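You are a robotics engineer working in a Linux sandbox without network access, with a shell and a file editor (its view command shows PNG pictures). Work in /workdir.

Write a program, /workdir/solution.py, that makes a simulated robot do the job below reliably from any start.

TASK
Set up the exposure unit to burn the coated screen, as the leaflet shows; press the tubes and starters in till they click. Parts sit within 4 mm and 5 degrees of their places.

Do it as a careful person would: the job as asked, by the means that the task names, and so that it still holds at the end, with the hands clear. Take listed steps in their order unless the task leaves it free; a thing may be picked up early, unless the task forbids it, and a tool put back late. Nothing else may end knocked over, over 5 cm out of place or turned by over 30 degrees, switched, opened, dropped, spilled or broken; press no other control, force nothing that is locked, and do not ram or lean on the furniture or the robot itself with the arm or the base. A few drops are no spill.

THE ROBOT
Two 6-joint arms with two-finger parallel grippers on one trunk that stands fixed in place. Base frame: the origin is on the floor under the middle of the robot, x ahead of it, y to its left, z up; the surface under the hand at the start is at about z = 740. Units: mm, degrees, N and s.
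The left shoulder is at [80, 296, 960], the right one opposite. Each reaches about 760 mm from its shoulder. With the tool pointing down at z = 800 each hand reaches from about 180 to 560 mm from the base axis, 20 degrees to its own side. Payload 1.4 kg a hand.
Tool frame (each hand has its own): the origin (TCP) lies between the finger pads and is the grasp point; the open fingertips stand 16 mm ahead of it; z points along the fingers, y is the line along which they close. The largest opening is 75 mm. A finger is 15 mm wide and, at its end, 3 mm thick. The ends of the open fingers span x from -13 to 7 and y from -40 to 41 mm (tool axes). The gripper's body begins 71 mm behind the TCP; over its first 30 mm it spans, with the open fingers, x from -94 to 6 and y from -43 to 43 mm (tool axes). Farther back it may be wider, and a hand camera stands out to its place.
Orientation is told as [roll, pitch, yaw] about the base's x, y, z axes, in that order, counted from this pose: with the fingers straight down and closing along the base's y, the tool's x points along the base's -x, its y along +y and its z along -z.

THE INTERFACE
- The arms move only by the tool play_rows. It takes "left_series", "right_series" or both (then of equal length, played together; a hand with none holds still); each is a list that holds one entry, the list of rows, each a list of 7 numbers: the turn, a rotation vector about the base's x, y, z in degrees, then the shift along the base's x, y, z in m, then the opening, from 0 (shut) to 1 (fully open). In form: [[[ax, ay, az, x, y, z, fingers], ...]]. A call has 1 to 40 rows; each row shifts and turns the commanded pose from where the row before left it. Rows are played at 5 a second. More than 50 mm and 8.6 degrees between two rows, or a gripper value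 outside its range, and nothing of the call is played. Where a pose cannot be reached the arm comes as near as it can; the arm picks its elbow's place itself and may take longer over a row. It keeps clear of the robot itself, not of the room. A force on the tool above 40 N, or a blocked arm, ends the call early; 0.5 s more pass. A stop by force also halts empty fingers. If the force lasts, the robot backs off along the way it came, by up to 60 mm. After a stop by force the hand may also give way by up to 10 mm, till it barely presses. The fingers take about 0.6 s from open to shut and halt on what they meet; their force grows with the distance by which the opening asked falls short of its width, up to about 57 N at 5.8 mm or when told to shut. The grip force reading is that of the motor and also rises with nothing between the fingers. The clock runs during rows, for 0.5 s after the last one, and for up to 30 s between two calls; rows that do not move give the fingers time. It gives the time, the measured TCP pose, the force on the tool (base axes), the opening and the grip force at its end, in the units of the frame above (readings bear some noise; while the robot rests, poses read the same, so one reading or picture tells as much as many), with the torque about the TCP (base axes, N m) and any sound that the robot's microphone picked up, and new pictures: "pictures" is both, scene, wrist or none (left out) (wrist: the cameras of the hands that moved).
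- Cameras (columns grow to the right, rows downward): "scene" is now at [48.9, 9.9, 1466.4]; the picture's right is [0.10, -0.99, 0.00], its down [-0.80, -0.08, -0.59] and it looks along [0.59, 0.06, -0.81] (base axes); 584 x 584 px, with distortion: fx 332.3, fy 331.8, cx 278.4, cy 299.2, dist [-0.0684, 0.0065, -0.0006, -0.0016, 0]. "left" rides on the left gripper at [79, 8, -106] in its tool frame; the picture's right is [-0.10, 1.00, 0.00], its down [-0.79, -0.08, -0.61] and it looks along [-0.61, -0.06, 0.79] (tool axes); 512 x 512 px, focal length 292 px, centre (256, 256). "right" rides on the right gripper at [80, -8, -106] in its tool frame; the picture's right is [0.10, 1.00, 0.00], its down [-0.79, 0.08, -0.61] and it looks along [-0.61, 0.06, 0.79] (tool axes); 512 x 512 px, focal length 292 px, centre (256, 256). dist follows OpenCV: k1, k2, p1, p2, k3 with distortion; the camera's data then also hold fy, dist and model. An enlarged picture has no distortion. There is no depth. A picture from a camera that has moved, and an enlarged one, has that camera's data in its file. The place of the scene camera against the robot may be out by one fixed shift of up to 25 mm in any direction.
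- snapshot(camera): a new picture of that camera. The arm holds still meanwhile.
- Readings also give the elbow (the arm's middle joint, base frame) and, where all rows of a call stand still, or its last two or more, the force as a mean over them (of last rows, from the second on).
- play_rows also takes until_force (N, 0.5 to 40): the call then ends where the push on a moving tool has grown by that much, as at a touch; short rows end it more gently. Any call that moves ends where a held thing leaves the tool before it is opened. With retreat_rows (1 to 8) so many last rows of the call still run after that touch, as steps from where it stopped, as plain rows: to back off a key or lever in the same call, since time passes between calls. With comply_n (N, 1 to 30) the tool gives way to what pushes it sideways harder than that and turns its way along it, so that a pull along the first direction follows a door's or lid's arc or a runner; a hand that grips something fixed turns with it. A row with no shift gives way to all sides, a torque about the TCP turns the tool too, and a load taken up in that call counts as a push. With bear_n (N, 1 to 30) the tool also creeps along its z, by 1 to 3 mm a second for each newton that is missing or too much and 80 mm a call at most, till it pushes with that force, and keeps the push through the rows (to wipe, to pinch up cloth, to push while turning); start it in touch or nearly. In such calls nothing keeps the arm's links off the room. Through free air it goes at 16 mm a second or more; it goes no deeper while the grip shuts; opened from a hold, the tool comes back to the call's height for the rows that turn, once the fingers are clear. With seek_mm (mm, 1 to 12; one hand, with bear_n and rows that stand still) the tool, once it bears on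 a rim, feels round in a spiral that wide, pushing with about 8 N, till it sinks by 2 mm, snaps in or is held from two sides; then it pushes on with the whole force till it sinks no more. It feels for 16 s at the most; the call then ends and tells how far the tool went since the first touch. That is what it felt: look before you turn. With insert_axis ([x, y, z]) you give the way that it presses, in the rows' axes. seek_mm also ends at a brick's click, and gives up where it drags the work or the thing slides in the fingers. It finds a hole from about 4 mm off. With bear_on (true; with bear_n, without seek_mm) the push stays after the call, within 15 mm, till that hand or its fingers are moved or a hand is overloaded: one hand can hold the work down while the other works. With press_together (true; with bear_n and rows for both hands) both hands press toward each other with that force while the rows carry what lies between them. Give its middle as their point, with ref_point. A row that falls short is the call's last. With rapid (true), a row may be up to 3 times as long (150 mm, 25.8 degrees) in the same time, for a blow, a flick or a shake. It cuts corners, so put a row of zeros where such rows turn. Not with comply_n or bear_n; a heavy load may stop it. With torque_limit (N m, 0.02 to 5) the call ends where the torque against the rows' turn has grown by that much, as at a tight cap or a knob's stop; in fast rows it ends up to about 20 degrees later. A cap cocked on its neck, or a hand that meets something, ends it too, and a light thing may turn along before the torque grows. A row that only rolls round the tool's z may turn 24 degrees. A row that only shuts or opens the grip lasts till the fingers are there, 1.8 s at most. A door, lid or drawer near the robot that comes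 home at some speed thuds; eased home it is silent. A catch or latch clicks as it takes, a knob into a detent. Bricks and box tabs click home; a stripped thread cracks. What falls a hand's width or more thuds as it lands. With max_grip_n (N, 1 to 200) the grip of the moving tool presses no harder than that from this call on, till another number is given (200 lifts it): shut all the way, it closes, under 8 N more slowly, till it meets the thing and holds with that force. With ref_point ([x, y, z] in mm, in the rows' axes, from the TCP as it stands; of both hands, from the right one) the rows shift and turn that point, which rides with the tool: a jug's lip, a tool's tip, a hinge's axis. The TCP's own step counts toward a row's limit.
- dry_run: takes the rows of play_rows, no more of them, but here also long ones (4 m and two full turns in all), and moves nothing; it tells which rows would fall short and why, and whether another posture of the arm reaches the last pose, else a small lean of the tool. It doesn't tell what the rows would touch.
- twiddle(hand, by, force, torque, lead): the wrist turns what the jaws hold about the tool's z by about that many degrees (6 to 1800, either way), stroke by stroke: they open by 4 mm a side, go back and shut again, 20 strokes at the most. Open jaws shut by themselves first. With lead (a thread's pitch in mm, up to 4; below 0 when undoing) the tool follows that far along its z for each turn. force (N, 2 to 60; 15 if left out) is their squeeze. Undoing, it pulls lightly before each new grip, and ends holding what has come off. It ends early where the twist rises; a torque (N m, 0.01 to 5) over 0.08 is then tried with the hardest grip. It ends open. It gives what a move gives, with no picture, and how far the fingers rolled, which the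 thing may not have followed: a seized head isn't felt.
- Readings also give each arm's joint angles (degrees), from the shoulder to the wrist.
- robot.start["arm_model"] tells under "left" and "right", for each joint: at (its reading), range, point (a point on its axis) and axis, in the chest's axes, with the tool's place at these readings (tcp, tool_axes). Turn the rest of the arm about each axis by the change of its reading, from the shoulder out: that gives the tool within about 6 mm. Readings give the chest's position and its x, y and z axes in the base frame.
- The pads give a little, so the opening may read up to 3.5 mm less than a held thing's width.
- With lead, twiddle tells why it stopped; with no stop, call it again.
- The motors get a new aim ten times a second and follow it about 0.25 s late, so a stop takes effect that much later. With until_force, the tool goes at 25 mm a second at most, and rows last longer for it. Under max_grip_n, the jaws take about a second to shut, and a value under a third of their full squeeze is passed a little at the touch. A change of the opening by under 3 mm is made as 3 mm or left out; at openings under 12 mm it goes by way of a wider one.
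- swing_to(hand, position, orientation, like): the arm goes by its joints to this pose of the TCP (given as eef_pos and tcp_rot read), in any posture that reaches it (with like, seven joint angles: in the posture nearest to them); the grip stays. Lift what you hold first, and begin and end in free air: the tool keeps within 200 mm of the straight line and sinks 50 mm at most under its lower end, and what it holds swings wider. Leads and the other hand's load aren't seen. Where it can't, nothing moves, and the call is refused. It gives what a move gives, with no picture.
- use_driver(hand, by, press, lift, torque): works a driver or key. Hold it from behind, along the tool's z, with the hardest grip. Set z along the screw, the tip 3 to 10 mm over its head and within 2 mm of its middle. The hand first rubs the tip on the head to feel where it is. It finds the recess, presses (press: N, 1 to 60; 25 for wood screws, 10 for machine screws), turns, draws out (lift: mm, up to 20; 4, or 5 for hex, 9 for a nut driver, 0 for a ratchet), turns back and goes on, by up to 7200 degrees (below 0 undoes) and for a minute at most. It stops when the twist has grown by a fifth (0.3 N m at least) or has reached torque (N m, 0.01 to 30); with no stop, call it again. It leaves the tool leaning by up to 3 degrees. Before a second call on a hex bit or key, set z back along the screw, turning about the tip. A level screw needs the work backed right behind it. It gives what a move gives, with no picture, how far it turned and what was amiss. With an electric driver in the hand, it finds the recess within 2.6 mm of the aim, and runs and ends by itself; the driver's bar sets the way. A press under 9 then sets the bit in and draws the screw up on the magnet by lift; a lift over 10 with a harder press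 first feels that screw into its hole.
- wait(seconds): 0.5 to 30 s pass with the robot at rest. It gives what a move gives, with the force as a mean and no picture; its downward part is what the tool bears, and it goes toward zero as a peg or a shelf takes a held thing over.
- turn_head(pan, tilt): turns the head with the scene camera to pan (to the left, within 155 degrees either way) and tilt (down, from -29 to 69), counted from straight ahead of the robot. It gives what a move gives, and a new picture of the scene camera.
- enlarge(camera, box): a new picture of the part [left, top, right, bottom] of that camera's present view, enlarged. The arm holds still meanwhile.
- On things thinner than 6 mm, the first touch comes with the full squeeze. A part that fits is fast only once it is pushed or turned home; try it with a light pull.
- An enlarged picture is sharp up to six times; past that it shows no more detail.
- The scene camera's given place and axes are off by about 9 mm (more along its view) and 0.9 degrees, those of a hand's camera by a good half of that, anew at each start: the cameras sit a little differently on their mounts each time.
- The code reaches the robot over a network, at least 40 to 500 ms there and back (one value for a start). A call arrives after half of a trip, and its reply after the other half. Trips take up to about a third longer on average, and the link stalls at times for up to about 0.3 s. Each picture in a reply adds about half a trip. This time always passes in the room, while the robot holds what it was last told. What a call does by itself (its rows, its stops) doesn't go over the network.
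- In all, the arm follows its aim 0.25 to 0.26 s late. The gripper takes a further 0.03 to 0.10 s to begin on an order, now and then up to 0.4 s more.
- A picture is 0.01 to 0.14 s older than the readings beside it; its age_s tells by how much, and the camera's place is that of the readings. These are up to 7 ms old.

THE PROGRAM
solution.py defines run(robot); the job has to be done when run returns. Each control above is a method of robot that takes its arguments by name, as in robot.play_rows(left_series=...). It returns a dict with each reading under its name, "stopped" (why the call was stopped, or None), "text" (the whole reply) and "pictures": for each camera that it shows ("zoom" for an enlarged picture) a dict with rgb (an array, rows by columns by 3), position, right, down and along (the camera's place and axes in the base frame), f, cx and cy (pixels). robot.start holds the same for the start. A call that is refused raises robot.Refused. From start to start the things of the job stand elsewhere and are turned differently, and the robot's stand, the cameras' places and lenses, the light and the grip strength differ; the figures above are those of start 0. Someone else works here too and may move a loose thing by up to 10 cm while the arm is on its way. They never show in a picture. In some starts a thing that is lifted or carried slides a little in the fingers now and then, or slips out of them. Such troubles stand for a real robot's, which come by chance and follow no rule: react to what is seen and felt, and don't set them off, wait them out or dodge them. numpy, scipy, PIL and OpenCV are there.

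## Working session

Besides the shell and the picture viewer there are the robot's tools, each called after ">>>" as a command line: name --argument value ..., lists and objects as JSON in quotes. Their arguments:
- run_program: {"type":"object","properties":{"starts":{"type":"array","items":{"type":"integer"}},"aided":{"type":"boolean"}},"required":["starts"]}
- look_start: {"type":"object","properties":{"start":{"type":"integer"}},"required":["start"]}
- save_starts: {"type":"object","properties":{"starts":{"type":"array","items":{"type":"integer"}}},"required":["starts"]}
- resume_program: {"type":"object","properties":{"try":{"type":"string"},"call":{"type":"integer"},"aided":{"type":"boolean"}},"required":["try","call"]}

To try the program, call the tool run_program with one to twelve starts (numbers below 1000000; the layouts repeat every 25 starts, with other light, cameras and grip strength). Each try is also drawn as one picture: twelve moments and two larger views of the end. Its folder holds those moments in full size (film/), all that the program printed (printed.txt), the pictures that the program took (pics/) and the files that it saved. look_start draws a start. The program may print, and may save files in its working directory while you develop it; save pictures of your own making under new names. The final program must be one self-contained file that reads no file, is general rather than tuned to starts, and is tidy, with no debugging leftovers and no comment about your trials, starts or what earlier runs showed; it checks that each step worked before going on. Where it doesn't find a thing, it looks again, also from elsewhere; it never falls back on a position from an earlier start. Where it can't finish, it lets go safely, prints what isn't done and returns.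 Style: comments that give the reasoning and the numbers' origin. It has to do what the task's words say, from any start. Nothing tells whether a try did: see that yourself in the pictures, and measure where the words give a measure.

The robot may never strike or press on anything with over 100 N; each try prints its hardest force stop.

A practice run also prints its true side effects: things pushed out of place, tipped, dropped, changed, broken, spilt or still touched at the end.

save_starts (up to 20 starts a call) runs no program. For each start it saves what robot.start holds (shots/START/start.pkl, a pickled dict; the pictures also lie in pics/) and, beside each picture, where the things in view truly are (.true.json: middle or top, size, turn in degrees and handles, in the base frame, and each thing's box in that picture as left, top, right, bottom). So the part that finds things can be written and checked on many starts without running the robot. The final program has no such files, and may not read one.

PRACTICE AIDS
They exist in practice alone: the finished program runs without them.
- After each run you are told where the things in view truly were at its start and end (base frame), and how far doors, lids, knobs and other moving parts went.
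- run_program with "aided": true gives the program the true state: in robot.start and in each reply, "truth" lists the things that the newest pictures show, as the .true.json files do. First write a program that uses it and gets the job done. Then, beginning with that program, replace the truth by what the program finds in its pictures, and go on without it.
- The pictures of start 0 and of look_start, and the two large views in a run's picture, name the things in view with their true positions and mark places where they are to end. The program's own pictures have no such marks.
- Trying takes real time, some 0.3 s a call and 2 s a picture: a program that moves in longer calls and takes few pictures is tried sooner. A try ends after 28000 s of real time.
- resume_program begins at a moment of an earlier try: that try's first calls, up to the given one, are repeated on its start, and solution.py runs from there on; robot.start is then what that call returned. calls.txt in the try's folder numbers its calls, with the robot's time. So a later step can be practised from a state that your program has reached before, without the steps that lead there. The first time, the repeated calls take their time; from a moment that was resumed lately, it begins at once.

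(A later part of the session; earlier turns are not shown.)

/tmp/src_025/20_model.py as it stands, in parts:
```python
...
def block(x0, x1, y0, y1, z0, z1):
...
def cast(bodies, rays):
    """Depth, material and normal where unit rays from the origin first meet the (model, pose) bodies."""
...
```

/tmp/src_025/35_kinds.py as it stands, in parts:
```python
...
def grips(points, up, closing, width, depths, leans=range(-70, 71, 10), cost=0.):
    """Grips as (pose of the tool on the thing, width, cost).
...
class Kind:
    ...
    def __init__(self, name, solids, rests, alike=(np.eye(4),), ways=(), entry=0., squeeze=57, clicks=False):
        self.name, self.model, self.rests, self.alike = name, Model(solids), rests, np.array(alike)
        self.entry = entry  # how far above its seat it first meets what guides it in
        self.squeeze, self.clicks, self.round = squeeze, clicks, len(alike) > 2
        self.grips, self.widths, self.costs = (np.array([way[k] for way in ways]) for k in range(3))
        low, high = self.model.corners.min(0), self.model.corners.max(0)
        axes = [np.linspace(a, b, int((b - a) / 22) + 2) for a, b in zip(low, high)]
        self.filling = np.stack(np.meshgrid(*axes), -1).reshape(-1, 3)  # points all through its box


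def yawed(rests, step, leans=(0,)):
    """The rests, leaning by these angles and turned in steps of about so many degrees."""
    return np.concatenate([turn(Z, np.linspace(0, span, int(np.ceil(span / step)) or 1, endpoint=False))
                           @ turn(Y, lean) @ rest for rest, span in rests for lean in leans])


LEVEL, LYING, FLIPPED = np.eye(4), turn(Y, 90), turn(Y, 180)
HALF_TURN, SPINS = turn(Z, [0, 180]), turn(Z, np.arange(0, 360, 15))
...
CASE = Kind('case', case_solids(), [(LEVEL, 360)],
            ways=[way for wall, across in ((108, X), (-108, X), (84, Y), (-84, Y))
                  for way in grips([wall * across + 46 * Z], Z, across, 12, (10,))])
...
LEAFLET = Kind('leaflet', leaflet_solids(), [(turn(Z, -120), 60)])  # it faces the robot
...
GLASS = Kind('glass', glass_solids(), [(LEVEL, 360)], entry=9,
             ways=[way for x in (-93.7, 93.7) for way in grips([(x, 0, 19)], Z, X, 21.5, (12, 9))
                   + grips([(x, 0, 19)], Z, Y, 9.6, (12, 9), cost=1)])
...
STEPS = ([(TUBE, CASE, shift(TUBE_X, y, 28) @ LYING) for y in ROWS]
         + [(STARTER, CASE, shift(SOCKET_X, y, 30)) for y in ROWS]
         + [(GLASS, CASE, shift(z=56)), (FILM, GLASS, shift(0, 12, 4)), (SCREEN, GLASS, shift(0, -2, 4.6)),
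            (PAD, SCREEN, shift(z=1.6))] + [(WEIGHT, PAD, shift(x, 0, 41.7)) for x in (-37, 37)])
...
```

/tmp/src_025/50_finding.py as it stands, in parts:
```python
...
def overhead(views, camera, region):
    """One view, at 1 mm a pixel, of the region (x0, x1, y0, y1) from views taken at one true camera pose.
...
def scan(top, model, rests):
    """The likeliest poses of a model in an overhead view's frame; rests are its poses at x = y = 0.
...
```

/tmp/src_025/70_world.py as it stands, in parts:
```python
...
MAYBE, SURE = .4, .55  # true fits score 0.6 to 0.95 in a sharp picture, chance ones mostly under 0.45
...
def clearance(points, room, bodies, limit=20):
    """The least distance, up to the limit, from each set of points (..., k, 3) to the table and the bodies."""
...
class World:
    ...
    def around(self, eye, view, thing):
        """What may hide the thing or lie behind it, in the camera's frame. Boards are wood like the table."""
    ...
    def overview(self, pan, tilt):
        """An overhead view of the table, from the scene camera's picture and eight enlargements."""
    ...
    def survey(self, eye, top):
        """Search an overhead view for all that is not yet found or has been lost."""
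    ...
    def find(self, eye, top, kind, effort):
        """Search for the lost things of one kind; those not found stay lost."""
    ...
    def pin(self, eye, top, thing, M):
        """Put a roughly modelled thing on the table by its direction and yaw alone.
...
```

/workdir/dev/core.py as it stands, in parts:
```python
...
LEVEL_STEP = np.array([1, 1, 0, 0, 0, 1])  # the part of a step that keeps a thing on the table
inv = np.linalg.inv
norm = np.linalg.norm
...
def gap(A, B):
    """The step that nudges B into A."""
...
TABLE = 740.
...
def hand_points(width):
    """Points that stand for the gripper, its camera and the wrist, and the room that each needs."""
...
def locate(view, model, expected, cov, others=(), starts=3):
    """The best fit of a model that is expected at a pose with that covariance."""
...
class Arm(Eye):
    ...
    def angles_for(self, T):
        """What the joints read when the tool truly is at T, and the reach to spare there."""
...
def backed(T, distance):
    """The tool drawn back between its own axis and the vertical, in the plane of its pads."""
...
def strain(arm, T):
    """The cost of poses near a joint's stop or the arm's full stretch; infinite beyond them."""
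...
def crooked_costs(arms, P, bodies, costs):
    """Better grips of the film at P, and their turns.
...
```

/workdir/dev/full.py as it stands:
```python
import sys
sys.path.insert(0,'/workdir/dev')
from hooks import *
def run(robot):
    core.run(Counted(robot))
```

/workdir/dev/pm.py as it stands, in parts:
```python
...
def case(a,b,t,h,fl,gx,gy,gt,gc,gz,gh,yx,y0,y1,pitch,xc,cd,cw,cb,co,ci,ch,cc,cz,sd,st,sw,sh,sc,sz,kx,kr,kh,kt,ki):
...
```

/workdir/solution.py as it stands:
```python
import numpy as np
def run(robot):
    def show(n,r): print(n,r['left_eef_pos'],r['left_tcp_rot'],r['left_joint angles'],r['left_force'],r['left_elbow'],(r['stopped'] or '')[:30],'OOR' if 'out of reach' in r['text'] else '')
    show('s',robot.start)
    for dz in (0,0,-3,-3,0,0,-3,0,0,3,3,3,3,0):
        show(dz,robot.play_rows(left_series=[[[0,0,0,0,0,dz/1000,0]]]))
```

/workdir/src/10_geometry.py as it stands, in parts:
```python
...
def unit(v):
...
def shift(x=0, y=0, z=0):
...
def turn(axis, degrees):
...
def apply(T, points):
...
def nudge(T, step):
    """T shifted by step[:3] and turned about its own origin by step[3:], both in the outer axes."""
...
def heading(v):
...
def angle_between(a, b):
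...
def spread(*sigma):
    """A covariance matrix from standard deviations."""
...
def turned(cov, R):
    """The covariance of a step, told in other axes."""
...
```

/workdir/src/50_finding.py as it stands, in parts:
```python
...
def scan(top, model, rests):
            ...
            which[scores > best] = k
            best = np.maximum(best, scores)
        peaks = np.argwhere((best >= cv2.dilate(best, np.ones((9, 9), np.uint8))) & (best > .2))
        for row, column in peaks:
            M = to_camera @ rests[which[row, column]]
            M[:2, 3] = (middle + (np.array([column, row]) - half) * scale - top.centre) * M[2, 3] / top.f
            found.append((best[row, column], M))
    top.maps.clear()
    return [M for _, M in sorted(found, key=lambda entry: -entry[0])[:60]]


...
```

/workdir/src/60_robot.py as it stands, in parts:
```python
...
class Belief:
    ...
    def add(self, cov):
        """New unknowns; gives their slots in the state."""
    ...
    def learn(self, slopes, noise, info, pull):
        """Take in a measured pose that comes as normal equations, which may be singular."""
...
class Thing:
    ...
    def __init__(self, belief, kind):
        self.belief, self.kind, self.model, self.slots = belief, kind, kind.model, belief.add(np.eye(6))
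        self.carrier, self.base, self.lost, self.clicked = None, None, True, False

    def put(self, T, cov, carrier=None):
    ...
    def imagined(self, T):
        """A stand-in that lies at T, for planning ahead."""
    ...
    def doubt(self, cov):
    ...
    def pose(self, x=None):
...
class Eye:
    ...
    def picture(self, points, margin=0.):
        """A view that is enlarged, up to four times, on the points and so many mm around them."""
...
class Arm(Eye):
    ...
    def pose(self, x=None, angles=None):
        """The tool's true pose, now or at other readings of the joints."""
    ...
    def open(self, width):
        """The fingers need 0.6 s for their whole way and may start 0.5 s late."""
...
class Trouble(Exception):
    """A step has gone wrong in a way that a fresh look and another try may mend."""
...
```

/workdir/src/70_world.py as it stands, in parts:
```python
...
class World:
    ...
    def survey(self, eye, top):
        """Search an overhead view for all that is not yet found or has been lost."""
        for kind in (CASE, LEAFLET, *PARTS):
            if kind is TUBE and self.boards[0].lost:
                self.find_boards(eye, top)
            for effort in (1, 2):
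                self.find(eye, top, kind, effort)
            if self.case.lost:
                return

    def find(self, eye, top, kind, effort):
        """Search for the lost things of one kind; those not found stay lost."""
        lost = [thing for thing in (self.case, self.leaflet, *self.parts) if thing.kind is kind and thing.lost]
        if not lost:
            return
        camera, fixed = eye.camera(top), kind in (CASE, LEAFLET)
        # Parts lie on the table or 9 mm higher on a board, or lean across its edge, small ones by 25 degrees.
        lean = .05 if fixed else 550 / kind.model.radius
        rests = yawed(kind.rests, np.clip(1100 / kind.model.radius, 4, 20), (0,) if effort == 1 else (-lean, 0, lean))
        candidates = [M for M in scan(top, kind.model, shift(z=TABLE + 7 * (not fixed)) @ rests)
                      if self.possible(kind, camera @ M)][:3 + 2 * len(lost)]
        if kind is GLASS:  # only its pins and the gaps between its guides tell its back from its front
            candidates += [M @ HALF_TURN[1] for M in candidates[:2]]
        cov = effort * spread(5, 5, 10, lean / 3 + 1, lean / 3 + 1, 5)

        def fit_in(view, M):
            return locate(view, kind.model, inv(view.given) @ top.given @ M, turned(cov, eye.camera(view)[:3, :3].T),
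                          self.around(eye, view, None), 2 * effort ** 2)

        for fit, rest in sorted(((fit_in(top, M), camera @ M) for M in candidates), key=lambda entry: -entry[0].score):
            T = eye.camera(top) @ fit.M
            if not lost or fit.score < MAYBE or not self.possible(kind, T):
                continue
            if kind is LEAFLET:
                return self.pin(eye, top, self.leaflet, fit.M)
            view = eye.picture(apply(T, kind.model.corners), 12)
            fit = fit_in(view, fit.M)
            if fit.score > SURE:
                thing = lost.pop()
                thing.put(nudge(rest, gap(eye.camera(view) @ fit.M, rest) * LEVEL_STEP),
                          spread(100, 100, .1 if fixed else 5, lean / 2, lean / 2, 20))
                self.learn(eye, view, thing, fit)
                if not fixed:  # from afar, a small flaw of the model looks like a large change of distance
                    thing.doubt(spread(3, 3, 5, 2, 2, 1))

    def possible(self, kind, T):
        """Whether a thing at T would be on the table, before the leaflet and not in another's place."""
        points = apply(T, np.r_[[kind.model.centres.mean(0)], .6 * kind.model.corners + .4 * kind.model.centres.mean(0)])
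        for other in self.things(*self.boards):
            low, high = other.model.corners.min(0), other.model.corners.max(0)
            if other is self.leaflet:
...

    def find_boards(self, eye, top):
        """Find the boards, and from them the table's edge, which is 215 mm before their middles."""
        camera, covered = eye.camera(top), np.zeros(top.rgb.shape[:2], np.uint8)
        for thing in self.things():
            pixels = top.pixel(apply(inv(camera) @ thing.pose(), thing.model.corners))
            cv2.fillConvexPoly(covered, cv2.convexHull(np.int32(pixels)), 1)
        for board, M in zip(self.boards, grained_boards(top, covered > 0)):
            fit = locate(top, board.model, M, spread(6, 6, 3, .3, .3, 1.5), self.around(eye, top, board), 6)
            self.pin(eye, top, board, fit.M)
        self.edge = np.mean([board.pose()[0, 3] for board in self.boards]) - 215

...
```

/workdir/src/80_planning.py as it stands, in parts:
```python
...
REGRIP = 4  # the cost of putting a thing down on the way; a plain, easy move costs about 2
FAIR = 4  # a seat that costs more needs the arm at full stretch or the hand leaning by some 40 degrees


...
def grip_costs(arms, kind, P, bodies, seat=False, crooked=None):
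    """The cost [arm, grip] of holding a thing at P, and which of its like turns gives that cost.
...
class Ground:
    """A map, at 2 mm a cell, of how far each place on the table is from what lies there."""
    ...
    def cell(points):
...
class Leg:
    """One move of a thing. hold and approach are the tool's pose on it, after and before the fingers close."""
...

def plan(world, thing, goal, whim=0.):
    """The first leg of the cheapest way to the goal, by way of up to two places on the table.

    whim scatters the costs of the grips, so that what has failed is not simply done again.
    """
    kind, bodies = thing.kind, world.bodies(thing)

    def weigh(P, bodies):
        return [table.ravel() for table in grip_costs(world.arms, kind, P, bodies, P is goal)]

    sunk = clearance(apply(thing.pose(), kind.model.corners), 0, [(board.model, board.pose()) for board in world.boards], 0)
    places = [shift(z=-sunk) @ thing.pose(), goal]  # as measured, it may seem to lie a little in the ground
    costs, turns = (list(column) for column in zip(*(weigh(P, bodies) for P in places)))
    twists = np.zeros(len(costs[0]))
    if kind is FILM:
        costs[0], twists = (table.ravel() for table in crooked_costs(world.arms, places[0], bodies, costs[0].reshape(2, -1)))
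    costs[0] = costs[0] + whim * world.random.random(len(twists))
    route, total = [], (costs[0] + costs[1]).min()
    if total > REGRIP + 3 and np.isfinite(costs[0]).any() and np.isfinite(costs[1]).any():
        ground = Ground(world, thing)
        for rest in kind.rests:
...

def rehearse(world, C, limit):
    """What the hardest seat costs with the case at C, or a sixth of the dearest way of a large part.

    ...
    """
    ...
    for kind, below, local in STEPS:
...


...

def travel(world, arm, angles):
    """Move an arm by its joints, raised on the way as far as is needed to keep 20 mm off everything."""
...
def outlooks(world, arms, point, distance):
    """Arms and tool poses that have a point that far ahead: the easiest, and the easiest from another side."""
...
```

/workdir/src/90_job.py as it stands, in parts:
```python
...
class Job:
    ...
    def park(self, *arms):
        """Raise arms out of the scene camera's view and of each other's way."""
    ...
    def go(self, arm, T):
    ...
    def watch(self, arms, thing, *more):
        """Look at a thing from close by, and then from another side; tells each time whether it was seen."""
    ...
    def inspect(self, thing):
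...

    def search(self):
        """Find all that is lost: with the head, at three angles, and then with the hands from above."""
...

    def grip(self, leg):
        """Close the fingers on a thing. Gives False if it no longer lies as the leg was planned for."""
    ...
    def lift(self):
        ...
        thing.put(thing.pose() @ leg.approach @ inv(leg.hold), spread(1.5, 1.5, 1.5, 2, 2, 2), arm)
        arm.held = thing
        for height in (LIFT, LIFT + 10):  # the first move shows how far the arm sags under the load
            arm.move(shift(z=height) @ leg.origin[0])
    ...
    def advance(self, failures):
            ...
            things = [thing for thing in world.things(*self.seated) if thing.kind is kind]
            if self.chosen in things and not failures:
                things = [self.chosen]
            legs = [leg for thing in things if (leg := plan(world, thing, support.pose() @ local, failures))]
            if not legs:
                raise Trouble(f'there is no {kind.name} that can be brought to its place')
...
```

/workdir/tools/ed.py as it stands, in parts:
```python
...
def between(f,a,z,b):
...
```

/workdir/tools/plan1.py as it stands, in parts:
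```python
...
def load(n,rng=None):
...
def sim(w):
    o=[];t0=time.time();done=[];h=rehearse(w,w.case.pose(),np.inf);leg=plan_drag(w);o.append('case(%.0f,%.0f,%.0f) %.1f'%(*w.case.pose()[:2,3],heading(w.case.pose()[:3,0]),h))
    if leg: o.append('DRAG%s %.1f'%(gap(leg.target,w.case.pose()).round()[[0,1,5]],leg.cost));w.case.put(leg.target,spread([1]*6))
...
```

View /workdir/v/a.png

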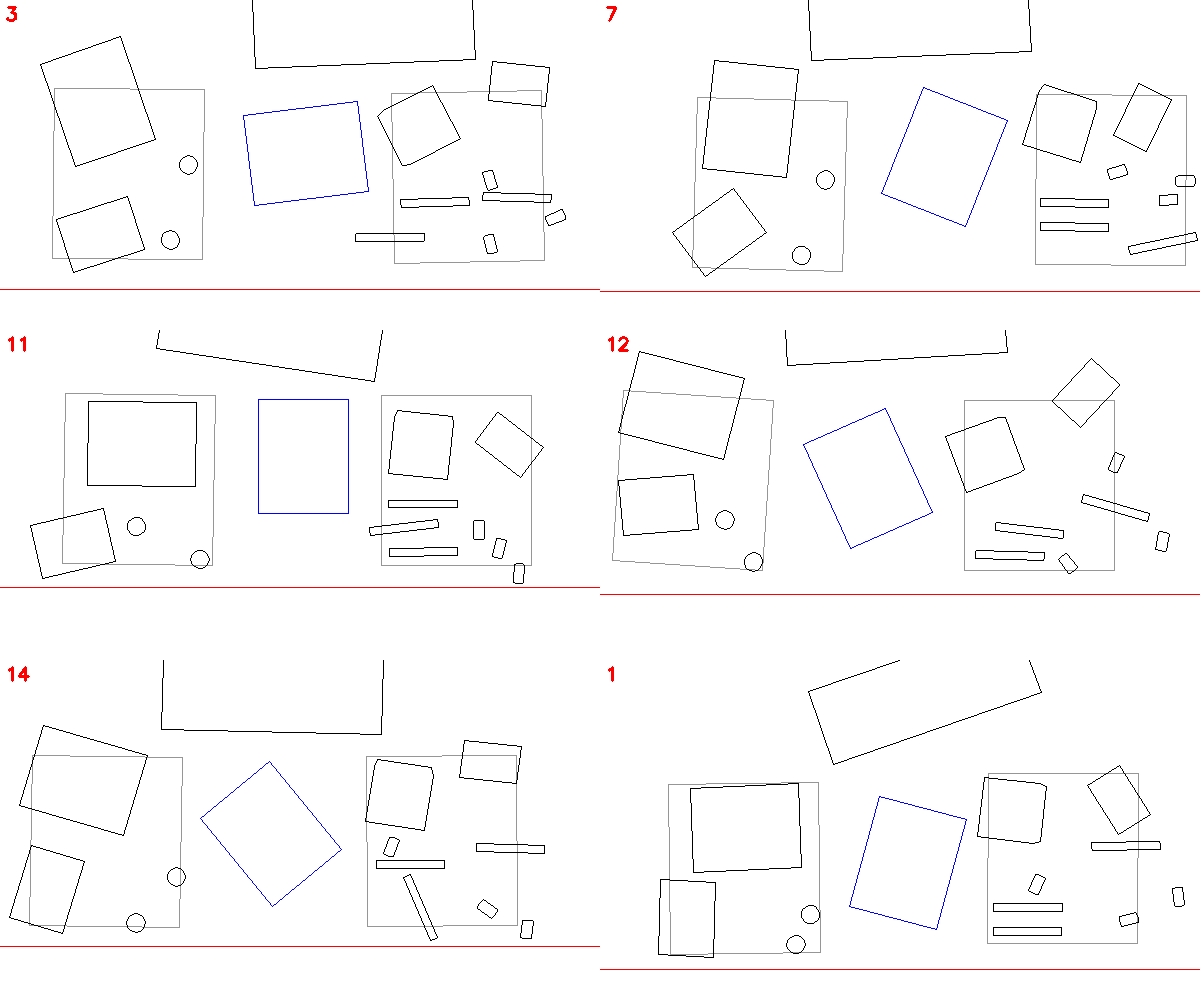

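```bash
cd /workdir && cat > /tmp/e.py <<'E'
import sys;sys.path.insert(0,"/workdir/tools");from ed import *
f='src/80_planning.py'
sub(f,"FAIR = 4  # a seat that costs more needs the arm at full stretch or the hand leaning by some 40 degrees\n",
 "FAIR = 3  # a seat that costs more needs the arm well stretched and the hand leaning by some 30 degrees\n")
between(f,"def rehearse(","def travel(",'''def seats(C):
    """The kind and pose of each part in the finished unit, with the case at C."""
    poses = {CASE: C}
    for kind, below, local in STEPS:
        poses[kind] = poses[below] @ local
        yield kind, poses[kind]


def hardest_seat(world, C, limit=np.inf):
    """The cost of the hardest seat with the case at C; it gives up as soon as that is over the limit."""
    bodies, worst = world.bodies(world.case, *world.parts) + [(CASE.model, C)], 0
    for kind, P in seats(C):
        if worst < limit:
            worst = max(worst, grip_costs(world.arms, kind, P, bodies, True)[0].min())
        bodies.append((kind.model, P))
    return worst


def rehearse(world, C):
    """The cost of each part's way with the case at C. Round ones always find room to be gripped anew."""
    world, costs = copy.copy(world), []
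    world.case, world.parts = world.case.imagined(C), [part for part in world.parts if not part.lost]
    waiting = list(world.parts)
    for kind, P in seats(C):
        for part in [part for part in waiting if part.kind is kind][:1]:
            if kind.round:
                costs.append(grip_costs(world.arms, kind, settled(world, part), world.bodies(part))[0].min())
            else:
                costs.append(leg.cost if (leg := plan(world, part, P)) else np.inf)
            waiting.remove(part)
            world.parts[world.parts.index(part)] = part.imagined(P)
    return np.minimum(costs, 200)


def plan_drag(world):
    """A drag of the case that makes the job easier by more than it costs, or None."""
    C, ground, bodies = world.case.pose(), Ground(world, world.case), world.bodies(world.case)
    hardest, ways = hardest_seat(world, C), rehearse(world, C)
    if hardest < FAIR and (ways < 30).all():
        return None
    best, leg, first = hardest + ways.sum() / 10 - 1, None, grip_costs(world.arms, CASE, C, bodies)[0]
    for yaw in (0, -12, 12, -25, 25):  # for each turn the place with the easiest seats, at 1 for 200 mm of way
        least, choice = 20, None
        for x, y in itertools.product(range(-20, 181, 20), (0, -20, 20, -40, 40)):
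            step = np.array([-x, y, 0, 0, 0, yaw])
            cells = ground.cell(apply(nudge(C, np.linspace(0, step, 8)), CASE.filling))
            room = np.minimum(ground.free[cells], ground.boards[cells]).min(1)
            if step.any() and room[1:].min() > min(room[0] - 3, 12):
                target, effort = nudge(C, step), norm(step * (1, 2, 1, 1, 1, 2)) / 200
                cost = effort + hardest_seat(world, target, least - effort)
                if cost < least and (grips := first + grip_costs(world.arms, CASE, target, bodies)[0]).min() < 20:
                    least, choice = cost, (target, *np.unravel_index(grips.argmin(), grips.shape))
        if choice and (total := least + rehearse(world, choice[0]).sum() / 10) < best:
            target, arm, grip = choice
            best, leg = total, Leg(world.arms[arm], world.case, CASE.grips[grip], 0, CASE.widths[grip], target, True, least)
    return leg


''')
between(f,"    sunk = clearance(","    costs, turns = (list","    places = [settled(world, thing), goal]\n")
sub(f,"def plan(world, thing, goal, whim=0.):",'''def settled(world, thing):
    """The pose of a thing, raised if it was measured as lying a little in the table or a board."""
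    boards = [(board.model, board.pose()) for board in world.boards]
    return shift(z=-clearance(apply(thing.pose(), thing.model.corners), 0, boards, 0)) @ thing.pose()


def plan(world, thing, goal, whim=0.):''')

f='src/35_kinds.py'
between(f,"def yawed(","LEVEL, LYING",'''def yawed(rests, step, tilts=(np.eye(4),)):
    """The rests, tilted in these ways and turned in steps of about so many degrees."""
    return np.concatenate([turn(Z, np.linspace(0, span, int(np.ceil(span / step)) or 1, endpoint=False))
                           @ tilt @ rest for rest, span in rests for tilt in tilts])


''')
f='src/50_finding.py'
sub(f,"key=lambda entry: -entry[0])[:60]]","key=lambda entry: -entry[0])]")
f='src/60_robot.py'
sub(f,"        self.carrier, self.base, self.lost, self.clicked = None, None, True, False\n","        self.carrier, self.base, self.lost, self.lifted, self.clicked = None, None, True, False, False\n")
f='src/70_world.py'
sub(f,"            for effort in (1, 2):","            for effort in (1, 2, 3):")
between(f,"    def find(self, eye","    def find_boards",'''    def find(self, eye, top, kind, effort):
        """Search for the lost things of one kind; those not found stay lost.

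        Effort 1 is for things that lie level, on the table or 9 mm higher on a board; 2 for those that
        lean across a board's edge, small ones by 25 degrees; 3 for what has fallen into or on the case.
        """
        fixed, fallen = kind in (CASE, LEAFLET), effort == 3
        lost = [thing for thing in (self.case, self.leaflet, *self.parts)
                if thing.kind is kind and thing.lost and (thing.lifted or not fallen)]
        if not lost:
            return
        height, depth, lean = ((0, .1, .05) if fixed else (25 if kind.clicks else 70, 20, 20) if fallen
                               else (7, 5, 550 / kind.model.radius))
        tilts = np.r_[[LEVEL], turn(Y, (-lean, lean)), turn(X, (-lean, lean))][:2 * effort - 1]
        rests = shift(z=TABLE + height) @ yawed(kind.rests, np.clip(1100 / kind.model.radius, 4, 20), tilts)
        camera, possible = eye.camera(top), self.on_case if fallen else self.on_table
        candidates = (M for M in scan(top, kind.model, rests) if possible(kind, camera, M))
        candidates = list(itertools.islice(candidates, 3 + 2 * len(lost) + 7 * fallen))
        if kind is GLASS:  # only its pins and the gaps between its guides tell its back from its front
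            candidates += [M @ HALF_TURN[1] for M in candidates[:2]]
        cov = effort * spread(5, 5, 10, lean / 3 + 1, lean / 3 + 1, 5)

        def fit_in(view, M):
            return locate(view, kind.model, inv(view.given) @ top.given @ M, turned(cov, eye.camera(view)[:3, :3].T),
                          self.around(eye, view, None), 2 if effort == 1 else 8)

        for fit, rest in sorted(((fit_in(top, M), camera @ M) for M in candidates), key=lambda entry: -entry[0].score):
            if not lost or fit.score < MAYBE or not possible(kind, eye.camera(top), fit.M):
                continue
            if kind is LEAFLET:
                return self.pin(eye, top, self.leaflet, fit.M)
            view = eye.picture(apply(eye.camera(top) @ fit.M, kind.model.corners), 12)
            fit = fit_in(view, fit.M)
            if fit.score > SURE:
                thing = lost.pop()
                thing.put(nudge(rest, gap(eye.camera(view) @ fit.M, rest) * LEVEL_STEP),
                          spread(100, 100, depth, lean / 2, lean / 2, 20))
                self.learn(eye, view, thing, fit)
                if not fixed:  # from afar, a small flaw of the model looks like a large change of distance
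                    thing.doubt(spread(3, 3, 5, 2, 2, 1) * (1 + 3 * fallen))

    def on_table(self, kind, camera, M):
        """Whether a thing seen at M would be on the table, before the leaflet and not in another's place."""
        T = camera @ M
        for other in self.things(*self.boards):
            low, high = other.model.corners.min(0), other.model.corners.max(0)
            if other is self.leaflet:
                low, high = low - (60, 0, 0), high + (60, 500, 0)
            local = apply(inv(other.pose()) @ T, kind.core)
            if ((local > low - (0, 0, 10)) & (local < high)).all(1).any():
                return False
        return T[0, 3] > (self.case.pose()[0, 3] if kind is LEAFLET else self.edge - 10)

    def on_case(self, kind, camera, M):
        """Whether a thing seen at M would be at the case, and is not one of its kind that is known to be there."""
        rays = unit(apply(M, kind.core))
        for other in self.things():
            if other.kind is kind and np.isfinite(cast([(kind.model, inv(camera) @ other.pose())], rays)[0]).mean() > .5:
                return False
        return (np.abs((inv(self.case.pose()) @ camera @ M)[:2, 3]) < np.add((114, 90), kind.model.radius)).all()

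''')
f='src/35_kinds.py'
sub(f,"""  # points all through its box
""","""  # points all through its box
        self.core = (low + high) / 2 + np.r_[[(0, 0, 0)], .6 * (self.model.corners - (low + high) / 2)]  # and well inside it
""")
f='src/90_job.py'
between(f,"    def search(self):","    def grip(self",'''    def overviews(self):
        """Overhead views: by the head at three angles, and then by the hands over the case and all the table."""
        world = self.world
        for pan, tilt in ((0, 58), (18, 64), (-18, 52)):
            self.park(*world.arms)
            yield world.head, world.overview(self.pan + pan, tilt)
        if not world.boards[0].lost:
            spots = [(world.case.pose()[:2, 3], 2)]
            spots += [((world.edge + x, y), 1) for x in (330, 130) for y in (0, -250, 250, -450, 450)]
            for spot, sides in spots:
                for arm, T in outlooks(world, world.arms, (*spot, TABLE), 190)[:sides]:
                    arm.open(75)
                    self.go(arm, T)
                    region = np.repeat(spot, 2) + (-170, 170, -170, 170)
                    yield arm, overhead([arm.picture(block(*region, TABLE, TABLE + 1))], arm.camera(), region)

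    def search(self):
        """Find all that is lost, and make sure of each find from close by."""
        world, views = self.world, self.overviews()
        while (lost := world.lost()) and (view := next(views, None)):
            world.survey(*view)
            if world.case in lost and not world.case.lost:  # it is large and crisp, and so shows the arms' errors best
                world.case.lost = not any([seen for arm in world.arms for seen in self.watch([arm], world.case)])
            for thing in sorted(set(lost) & set(world.things(world.case)), key=lambda thing: -thing.pose()[1, 3]):
                self.inspect(thing)
        if world.case.lost:
            raise Trouble('the case cannot be found')

''')
sub(f,"        arm.held = thing\n","        arm.held, thing.lifted = thing, True\n")
sub(f,"""            if self.chosen in things and not failures:
                things = [self.chosen]
            legs = [leg for thing in things if (leg := plan(world, thing, support.pose() @ local, failures))]
""","""            legs = []
            for group in ([thing for thing in things if thing.lifted], things):  # first what may lie in the others' way
                legs = legs or [leg for thing in group if (leg := plan(world, thing, support.pose() @ local, failures))]
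""")
E
python /tmp/e.py && python tools/build.py && sed -i "s/h=rehearse(w,w.case.pose(),np.inf)/h=hardest_seat(w,w.case.pose())/" tools/plan1.py && cat src/20_model.py | sed -n 25,91p && cd tools && (python plan1.py 0 3 4 12 > /tmp/p1.txt & python plan1.py 7 11 14 > /tmp/p2.txt; wait); cat /tmp/p1.txt /tmp/p2.txt | sed 's/|sta [^|]* \([lr][^ |]*\)/|sta \1/g; s/s[0-9]*|/|/g'
```

```text
1794 lines


def prism(axis, start, end, section):
    """A section of (across, z) points, drawn out along 'x' or 'y'."""
    return np.array([(a, u, z) if axis == 'x' else (u, a, z) for a in (start, end) for u, z in section], float)


def lathe(profile, x=0, y=0, sides=24):
    """A profile of (radius, z) points, spun about an upright axis through x, y."""
    a = np.arange(sides) * 2 * np.pi / sides
    return np.vstack([np.c_[x + r * np.cos(a), y + r * np.sin(a), np.full(sides, z)] for r, z in profile])


def mirrored(solids, *axes):
    """The solids together with their mirror images along the given axes."""
    for axis in axes:
        solids = solids + [(points * (1 - 2 * axis), *rest) for points, *rest in solids]
    return solids


class Model:
    """Solids are (corner points, material) or (corner points, material, radius of the edges).

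    'clear' solids are in the way but not seen; 'hand' solids hide things but are not looked for.
    """

    def __init__(self, solids):
        self.solids, edges, normals, rounding = [], [], [], []
        for points, material, *radius in solids:
            hull = ConvexHull(points)
            planes = hull.equations
            same = np.abs(planes[:, None] - planes[None]).max(2) < 1e-4
            self.solids.append((planes[np.unique(same.argmax(1))], MATERIAL[material], points))
            for i, (face, neighbours) in enumerate(zip(hull.simplices, hull.neighbors)):
                for k, j in enumerate(neighbours):
                    if i < j and not same[i, j] and material not in ('clear', 'hand'):
                        edges.append(points[np.delete(face, k)])
                        normals.append(planes[[i, j], :3])
                        rounding.append(sum(radius))
        self.edges, self.normals, self.rounding = np.array(edges), np.array(normals), np.array(rounding)
        self.boxes = np.array([(points.min(0), points.max(0)) for *_, points in self.solids])
        self.centres, self.radii = self.boxes.mean(1), norm(self.boxes[:, 1] - self.boxes[:, 0], axis=1) / 2
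        self.opaque = np.array([material != MATERIAL['clear'] for _, material, _ in self.solids])
        points = np.vstack([points for *_, points in self.solids])
        self.corners = points[ConvexHull(points).vertices]
        self.radius = norm(np.ptp(points, axis=0)) / 2


def cast(bodies, rays):
    """Depth, material and normal where unit rays from the origin first meet the (model, pose) bodies."""
    depth, material, normal = np.full(len(rays), np.inf), np.zeros(len(rays), int), np.zeros((len(rays), 3))
    for model, T in bodies:
        R = T[:3, :3]
        origin, directions = -R.T @ T[:3, 3], rays @ R
        centres = model.centres - origin
        near = (centres ** 2).sum(1)[:, None] - (centres @ directions.T) ** 2 < model.radii[:, None] ** 2
        for k in np.flatnonzero(near.any(1) & model.opaque):
            planes, stuff, _ = model.solids[k]
            i = np.flatnonzero(near[k])
            slope = directions[i] @ planes[:, :3].T
            t = -(planes[:, :3] @ origin + planes[:, 3]) / np.where(np.abs(slope) < 1e-9, 1e-9, slope)
            entries = np.where(slope <= -1e-9, t, -np.inf)
            entry = entries.max(1)
            hit = (entry < np.where(slope > -1e-9, t, np.inf).min(1)) & (entry > 0) & (entry < depth[i])
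            i = i[hit]
            depth[i], material[i], normal[i] = entry[hit], stuff, planes[entries.argmax(1)[hit], :3] @ R.T
    return depth, material, normal
0 45s case(482,80,-161) 2.6|tub l6[20,20]{25,121}|tub r6[29,30]{219,48}|tub r10[0,0]{220,119} l5[20,20]{174,52}|sta l1[0,0]{164,111}|sta l1[0,0]{239,87}|sta l1[5,5]{231,60}|gla l2[20,20]{80,140}|fil r8[30,30]c-50{-50,69}|scr l2[10,10]{226,81}|pad r7[34,40]{31,73}|wei l2[20,20]{233,58}|wei l1[5,5]{220,75}s32
3 76s case(573,-12,97) inf|DRAG[-100.   40.   25.] 3.1|tub l6[29,20]{55,58}|tub r10[0,0]{112,126} l4[10,10]{77,39}|tub r2[0,0]{74,53}|sta l1[10,10]{64,82}|sta l1[5,5]{85,90}|sta l1[5,5]{85,103}|gla l4[20,20]{41,148}|fil r3[20,20]{63,66}|scr l3[20,20]{119,47}|pad r13[52,60]{34,209} r3[30,30]{107,77}|wei l2[25,25]{209,52}|wei l1[15,15]{57,74}s52
4 30s case(361,49,-77) 0.9|tub r2[1,0]{186,60}|tub r3[11,10]{245,57}|tub r10[0,0]{251,124} r4[10,10]{205,35}|sta r1[0,0]{186,118}|sta r1[0,0]{161,100}|sta r1[5,5]{131,67}|gla l5[10,10]{24,54}|fil r4[30,30]{37,54}|scr l1[0,0]{156,120}|pad r3[20,20]{65,82}|wei l1[5,5]{201,151}|wei l1[10,10]{122,93}s47
12 83s case(583,64,24) 11.8|DRAG[-80.  40. -12.] 2.9|tub r5[19,20]{164,37}|tub r6[30,30]{59,49}|tub r11[29,30]{38,21}|sta l3[35,35]{128,59}|sta l3[30,30]{95,56}|sta l2[25,25]{45,62}|gla l46[50,50]{40,54} l15[50,50]{35,64} l5[30,30]{39,170}|fil r19[30,30]{46,46} r10[40,40]{65,29}|scr l4[20,20]{70,107}|pad r21[54,60]{38,261} l5[30,30]{31,102}|wei l1[15,15]{186,78}|wei l2[25,25]{115,65}s62
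7 84s case(566,-89,-22) 6.8|DRAG[-120.  -40.   25.] 1.7|tub r1[1,0]{158,104}|tub r2[1,0]{112,91}|tub r2[1,0]{99,74}|sta r1[20,20]{201,89}|sta r1[20,20]{135,77}|sta r2[20,20]{107,60}|gla l11[30,30]{47,51} l4[30,30]{51,76}|fil r17[40,40]c-50{-75,133} r2[10,10]{166,74}|scr l7[30,30]{219,73}|pad r7[39,40]{42,215}|wei r3[30,30]{32,202}|wei l6[40,40]{158,39}s77
11 84s case(627,-7,180) 17.8|DRAG[-120.  -20.    0.] 3.6|tub r6[33,30]{95,57}|tub r5[20,20]{158,48}|tub r4[20,20]{63,50}|sta l1[10,10]{101,66}|sta r1[10,10]{113,71}|sta r1[5,5]{120,78}|gla l5[30,30]{23,100}|fil r17[50,50]c-50{-106,252} r2[10,10]{97,69}|scr l3[20,20]{160,52}|pad r6[38,40]{37,58}|wei l4[35,35]{171,43}|wei l2[25,25]{186,58}s62
14 98s case(532,58,-141) 6.0|DRAG[-60.  20.   0.] 2.7|tub r7[30,30]{120,59}|tub r7[30,30]{310,64}|tub r7[30,30]{87,64}|sta r1[15,15]{185,66}|sta r1[15,15]{181,71}|sta r1[15,15]{132,72}|gla l10[30,30]{59,75} l3[20,20]{86,50}|fil r10[40,40]c-50{-47,142}|scr l2[10,10]{81,99}|pad r12[40,40]{41,182} r4[30,30]{159,49}|wei l1[15,15]{155,54}|wei l1[5,5]{196,64}s32
```

```bash
cd /workdir/tools && cat > why2.py <<'E'
from plan1 import *
n,name=int(sys.argv[1]),sys.argv[2];w=load(n)
for t in [t for t in w.parts if t.kind.name==name]:
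    k=t.kind;P=settled(w,t);c,s=grip_costs(w.arms,k,P,w.bodies(t));print(P[:3,3].round(),heading(P[:3,0]).round(),'tilt',angle_between(P[:3,2],Z).round())
    for i in np.argsort(c.ravel())[:8]:
        a,g=np.unravel_index(i,c.shape);T=P@k.alike[s[a,g]]@k.grips[g];arm=w.arms[a];ang,sp=arm.angles_for(T)
        o=hand_points(k.widths[g]+GAPE);sh=hand_points(k.widths[g])
        print(arm.name,'%.1f'%c[a,g],'w',k.widths[g],'lean %.0f'%angle_between(T[:3,2],-Z),'sp %.0f'%sp,ang.round(),'strain %.1f'%strain(arm,T),'self %.1f'%clearance(apply(T,o[0]),o[1],[(k.model,P)]),'open %.1f shut %.1f'%tuple(clearance(apply(T,p[0]),p[1],w.bodies(t)) for p in (o,sh)),'hover sp %.0f'%arm.angles_for(backed(T,HOVER))[1])
E
python why2.py 12 glass; python why2.py 12 pad; python why2.py 12 tube | awk 'NR%9<4'
```

```text
[729. 437. 749.] -105.0 tilt 0.0
left 24.0 w 21.5 lean 50 sp 40 [  7.  68. -31. -85. -17. -15.] strain 0.3 self 1.9 open -1.0 shut -1.0 hover sp 57
left 25.7 w 21.5 lean 50 sp 42 [  8.  67. -30. -85. -17. -15.] strain 0.2 self 3.8 open -1.7 shut -1.7 hover sp 59
right inf w 9.6 lean 40 sp -214 [  40.   92.  -76.  -50.   22. -151.] strain inf self 3.3 open 4.2 shut 4.2 hover sp -200
right inf w 9.6 lean 40 sp -549 [ 49.  92. -76.  22. -17.  21.] strain inf self -2.4 open 1.8 shut 1.9 hover sp -565
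right inf w 9.6 lean 50 sp -194 [  39.   95.  -76.  -63.   27. -155.] strain inf self -9.2 open -9.2 shut -9.1 hover sp -175
right inf w 9.6 lean 50 sp -575 [ 49.  93. -76.  30. -20.  17.] strain inf self -8.8 open -8.8 shut -8.7 hover sp -592
right inf w 9.6 lean 60 sp -181 [  39.   98.  -76.  -76.   31. -159.] strain inf self -27.7 open -33.9 shut -33.9 hover sp -156
right inf w 9.6 lean 60 sp -596 [ 50.  95. -76.  38. -22.  14.] strain inf self -27.3 open -27.3 shut -27.3 hover sp -615
[ 752. -372.  748.] 137.0 tilt 6.0
right 6.3 w 7.6 lean 54 sp 38 [ -2.  67. -32. -89. -10.  -5.] strain 0.3 self 1.4 open 20.0 shut 20.0 hover sp 57
right 6.9 w 7.6 lean 54 sp 28 [ -9.  70. -38. -83.  21.  14.] strain 0.8 self 1.4 open 11.5 shut 11.5 hover sp 44
right inf w 7.6 lean 64 sp 93 [  -1.   70.   -6. -127.  -12.  176.] strain inf self -17.5 open -17.5 shut -17.3 hover sp 126
right inf w 7.6 lean 76 sp -400 [ -6. 100. -76.  52.   7.  -3.] strain inf self -38.0 open -38.0 shut -37.8 hover sp -425
right inf w 7.6 lean 76 sp -362 [  -0.   95.  -76.   57.  -16. -174.] strain inf self -30.9 open -30.9 shut -30.9 hover sp -390
right inf w 7.6 lean 64 sp 55 [ -10.   67.  -23. -105.   24.   11.] strain 0.1 self 1.9 open -5.8 shut -5.8 hover sp 78
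right inf w 7.6 lean 66 sp -340 [  -1.   92.  -76.   49.  -15. -171.] strain inf self -3.7 open -3.7 shut -3.7 hover sp -365
right inf w 7.6 lean 56 sp -312 [  -1.   90.  -76.   41.  -14. -168.] strain inf self 1.1 open 20.0 shut 20.0 hover sp -336
[ 479. -259.  761.] -99.0 tilt 94.0
right 0.7 w 16 lean 4 sp 86 [ 16.  51.  -9. -40.  -3.  68.] strain 0.0 self 5.1 open 4.4 shut 4.5 hover sp 77
right 0.8 w 16 lean 6 sp 100 [ 12.  47.  -4. -45.   6.  71.] strain 0.0 self 4.9 open 4.2 shut 4.3 hover sp 92
right 1.1 w 16 lean 16 sp 112 [  8.  44.   1. -49.  16.  75.] strain 0.0 self 5.0 open 5.2 shut 5.3 hover sp 103
[ 429. -220.  761.] -99.0 tilt 91.0
right 0.7 w 16 lean 1 sp 140 [ 19.  40.  10. -50.  -1.  70.] strain 0.0 self 5.0 open 8.0 shut 8.1 hover sp 130
right 0.8 w 16 lean 9 sp 153 [ 15.  37.  14. -53.   9.  74.] strain 0.0 self 5.0 open 7.2 shut 7.3 hover sp 142
right 1.0 w 16 lean 1 sp 164 [  2.  36.  18. -53.  -1. -93.] strain 0.0 self 5.1 open 4.9 shut 4.9 hover sp 153
[ 524. -431.  758.] -132.0 tilt 91.0
right 1.0 w 16 lean 1 sp 48 [-21.  59. -26. -33.  -1. -85.] strain 0.2 self 5.0 open 4.7 shut 4.8 hover sp 40
right 1.2 w 16 lean 1 sp 49 [-13.  59. -26. -33.  -1.  87.] strain 0.1 self 5.0 open 10.5 shut 12.0 hover sp 41
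right 1.4 w 16 lean 11 sp 49 [-20.  59. -26. -33. -11. -86.] strain 0.1 self 5.0 open 12.9 shut 13.0 hover sp 40
```

```bash
cd /workdir && cat > /tmp/a.py <<'E'
import json,glob,numpy as np
for n in range(15):
    T={}
    for f in glob.glob(f'shots/{n}/pics/*.true.json'):
        for t in json.load(open(f))['things']: T[(t['name'],tuple(t['centre']))]=t
    g=lambda s:[t for (k,_),t in T.items() if k.endswith(s)]
    o=f'{n:2d} '
    for s in ('case','glass board','plate','screen','lamp board','positive','pad'):
        for t in g(s)[:1]: o+='%s(%d,%d,%d) '%(s[:3],*t['centre'][:2],[v for k,v in t.items() if 'turn' in k or 'yaw' in k][0])
    print(o)
E
python /tmp/a.py
```

```text
 0 cas(482,80,-161) gla(457,415,-94) pla(542,378,-81) scr(361,467,-94) lam(465,-268,-89) pos(558,-153,-71) pad(647,-349,-160) 
 1 cas(474,-16,-16) gla(469,306,-88) pla(544,308,-88) scr(363,426,178) lam(477,-322,-91) pos(579,-224,173) pad(600,-438,-148) 
 2 cas(492,116,150) gla(454,438,-89) pla(621,473,155) scr(347,504,102) lam(484,-244,-90) pos(563,-170,-90) pad(682,-324,141) 
 3 cas(573,-12,97) gla(533,344,-91) pla(677,404,-161) scr(411,399,108) lam(521,-334,-89) pos(627,-237,27) pad(714,-438,-96) 
 4 cas(361,49,-79) gla(433,418,-91) pla(568,454,125) scr(315,484,-120) lam(422,-282,-93) pos(505,-212,-93) pad(565,-372,-5) 
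 5 cas(464,-52,-175) gla(467,321,-88) pla(542,324,-88) scr(366,362,-88) lam(466,-331,-90) pos(544,-245,-90) pad(613,-445,145) 
 6 cas(491,-12,-16) gla(470,335,-90) pla(584,362,-140) scr(338,356,-6) lam(473,-354,-89) pos(551,-278,-89) pad(619,-445,-60) 
 7 cas(566,-89,-21) gla(504,254,-91) pla(642,299,174) scr(415,361,-53) lam(518,-415,-90) pos(634,-322,-107) pad(645,-485,-25) 
 8 cas(416,87,-123) pla(525,468,167) scr(300,560,43) lam(420,-235,-90) pos(499,-160,-90) pad(552,-286,-3) 
 9 cas(476,45,52) pla(615,439,-30) scr(361,528,-150) lam(474,-272,-89) pos(551,-195,-89) pad(669,-385,162) 
10 cas(428,101,89) gla(505,458,-87) pla(616,517,-19) scr(403,498,-87) lam(520,-235,-90) pos(624,-70,146) pad(719,-307,98) 
11 cas(627,-7,-180) gla(577,317,-90) pla(652,316,-90) scr(453,454,-76) lam(577,-311,-90) pos(650,-243,-96) pad(651,-419,-127) 
12 cas(583,64,25) gla(575,417,-94) pla(729,437,-104) scr(530,483,95) lam(570,-285,-90) pos(632,-171,-159) pad(755,-372,-43) 
13 cas(457,68,8) gla(522,381,-90) pla(660,414,76) scr(409,502,-105) lam(511,-314,-89) pos(568,-237,-85) pad(692,-381,-13) 
14 cas(532,58,-141) pla(639,433,73) scr(421,506,162) lam(515,-286,-90) pos(610,-200,-99) pad(676,-381,83) 
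```

```bash
cd /workdir/tools && cat > feas.py <<'E'
from plan1 import *
w=load(12)
for kind,y0,xs,span in ((GLASS,440,(620,660,700,730,760),180),(PAD,-380,(640,680,720,755,780),180),(FILM,-200,(560,600,640,680),360),(FILM,-70,(600,640),360)):
    for x in xs:
        o=[]
        for yaw in np.arange(12)*span/12:
            P=shift(x,y0,749)@turn(Z,yaw);c=grip_costs(w.arms,kind,P,[])[0]
            if kind is FILM: c=crooked_costs(w.arms,P,[],c)[0]
            o.append('%5.1f'%c.min())
        print(kind.name,x,y0,*o)
E
python feas.py
```

```text
glass 620 440   1.0   1.0   1.0   1.2   1.3   1.5   1.6   2.0   1.6   1.5   1.2   1.2
glass 660 440   1.8   1.7   1.8   1.8   1.8   2.0   2.0   2.4   2.0   2.0   1.8   1.9
glass 700 440   2.1   2.1   2.2   2.5   2.4   2.4   2.5   2.8   2.5   2.4   2.4   2.4
glass 730 440   2.5   2.4   2.5   3.0   2.8   2.8   3.8   7.2   3.1   2.7   3.0   2.8
glass 760 440   2.9   2.8   2.9   4.5   7.0   7.3   inf   inf   inf   6.3   inf   3.2
pad 640 -380   2.1   2.1   2.3   2.0   1.8   1.8   1.8   1.8   2.0   2.3   2.1   2.1
pad 680 -380   2.7   2.7   3.1   2.8   2.4   2.3   2.3   2.4   2.8   3.2   2.7   2.7
pad 720 -380   3.3   3.4   4.4   4.4   3.1   3.0   3.0   3.1   4.1   4.7   3.5   3.3
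pad 755 -380   4.2   5.8   6.3   6.4   6.0   3.9   3.9   5.5   6.4   6.3   6.3   4.3
pad 780 -380   6.6   6.7   6.9   7.3   8.7  11.4  11.8   9.4   7.4   7.0   6.6   6.6
film 560 -200   1.3   1.1   0.9   0.7   0.8   1.0   1.2   1.4   1.9   4.8   4.4   1.7
film 600 -200   1.6   1.4   1.3   1.1   1.2   1.3   1.4   1.8   3.3   5.9   5.4   2.5
film 640 -200   1.8   1.7   1.7   3.7   2.1   1.6   1.7   2.2   5.2   7.4   6.8   3.7
film 680 -200   2.5   1.9   2.6   4.9   4.5   2.1   2.1   3.0   6.5   inf   8.7   5.7
film 600 -70   2.4   1.7   1.6   1.8   2.5   1.7   1.6   1.8   3.1   6.5   4.2   2.6
film 640 -70   2.9   2.0   2.0   4.3   3.6   2.6   1.9   2.5   5.3   8.0   7.7   3.6
```

```bash
cd /workdir && cp dev/full.py solution.py && python -m pyflakes dev/core.py 2>&1 | head; cat > tools/b.sh <<'E'
#!/bin/bash
# compact brief: only legs with something unusual, or all with -a
cd /workdir; A=0; [ "$1" = -a ] && { A=1; shift; }
for r in "$@"; do for d in runs/${r}*; do python tools/brief.py $d | sed 's/ p6([^|]*p\([0-9]*\)([-0-9.]*) |/ ..p\1 |/' | awk -v A=$A 'A||/=====|!!|STOP|\?\]| d \(|S[0-9][0-9]|D[3-9]|THUD|p3[26]|a[0-9.]* .*p.* a[0-9]/' | cut -c1-${W:-260}; done; done
E
chmod +x tools/b.sh
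```

```text
python3.13: No module named pyflakes
```

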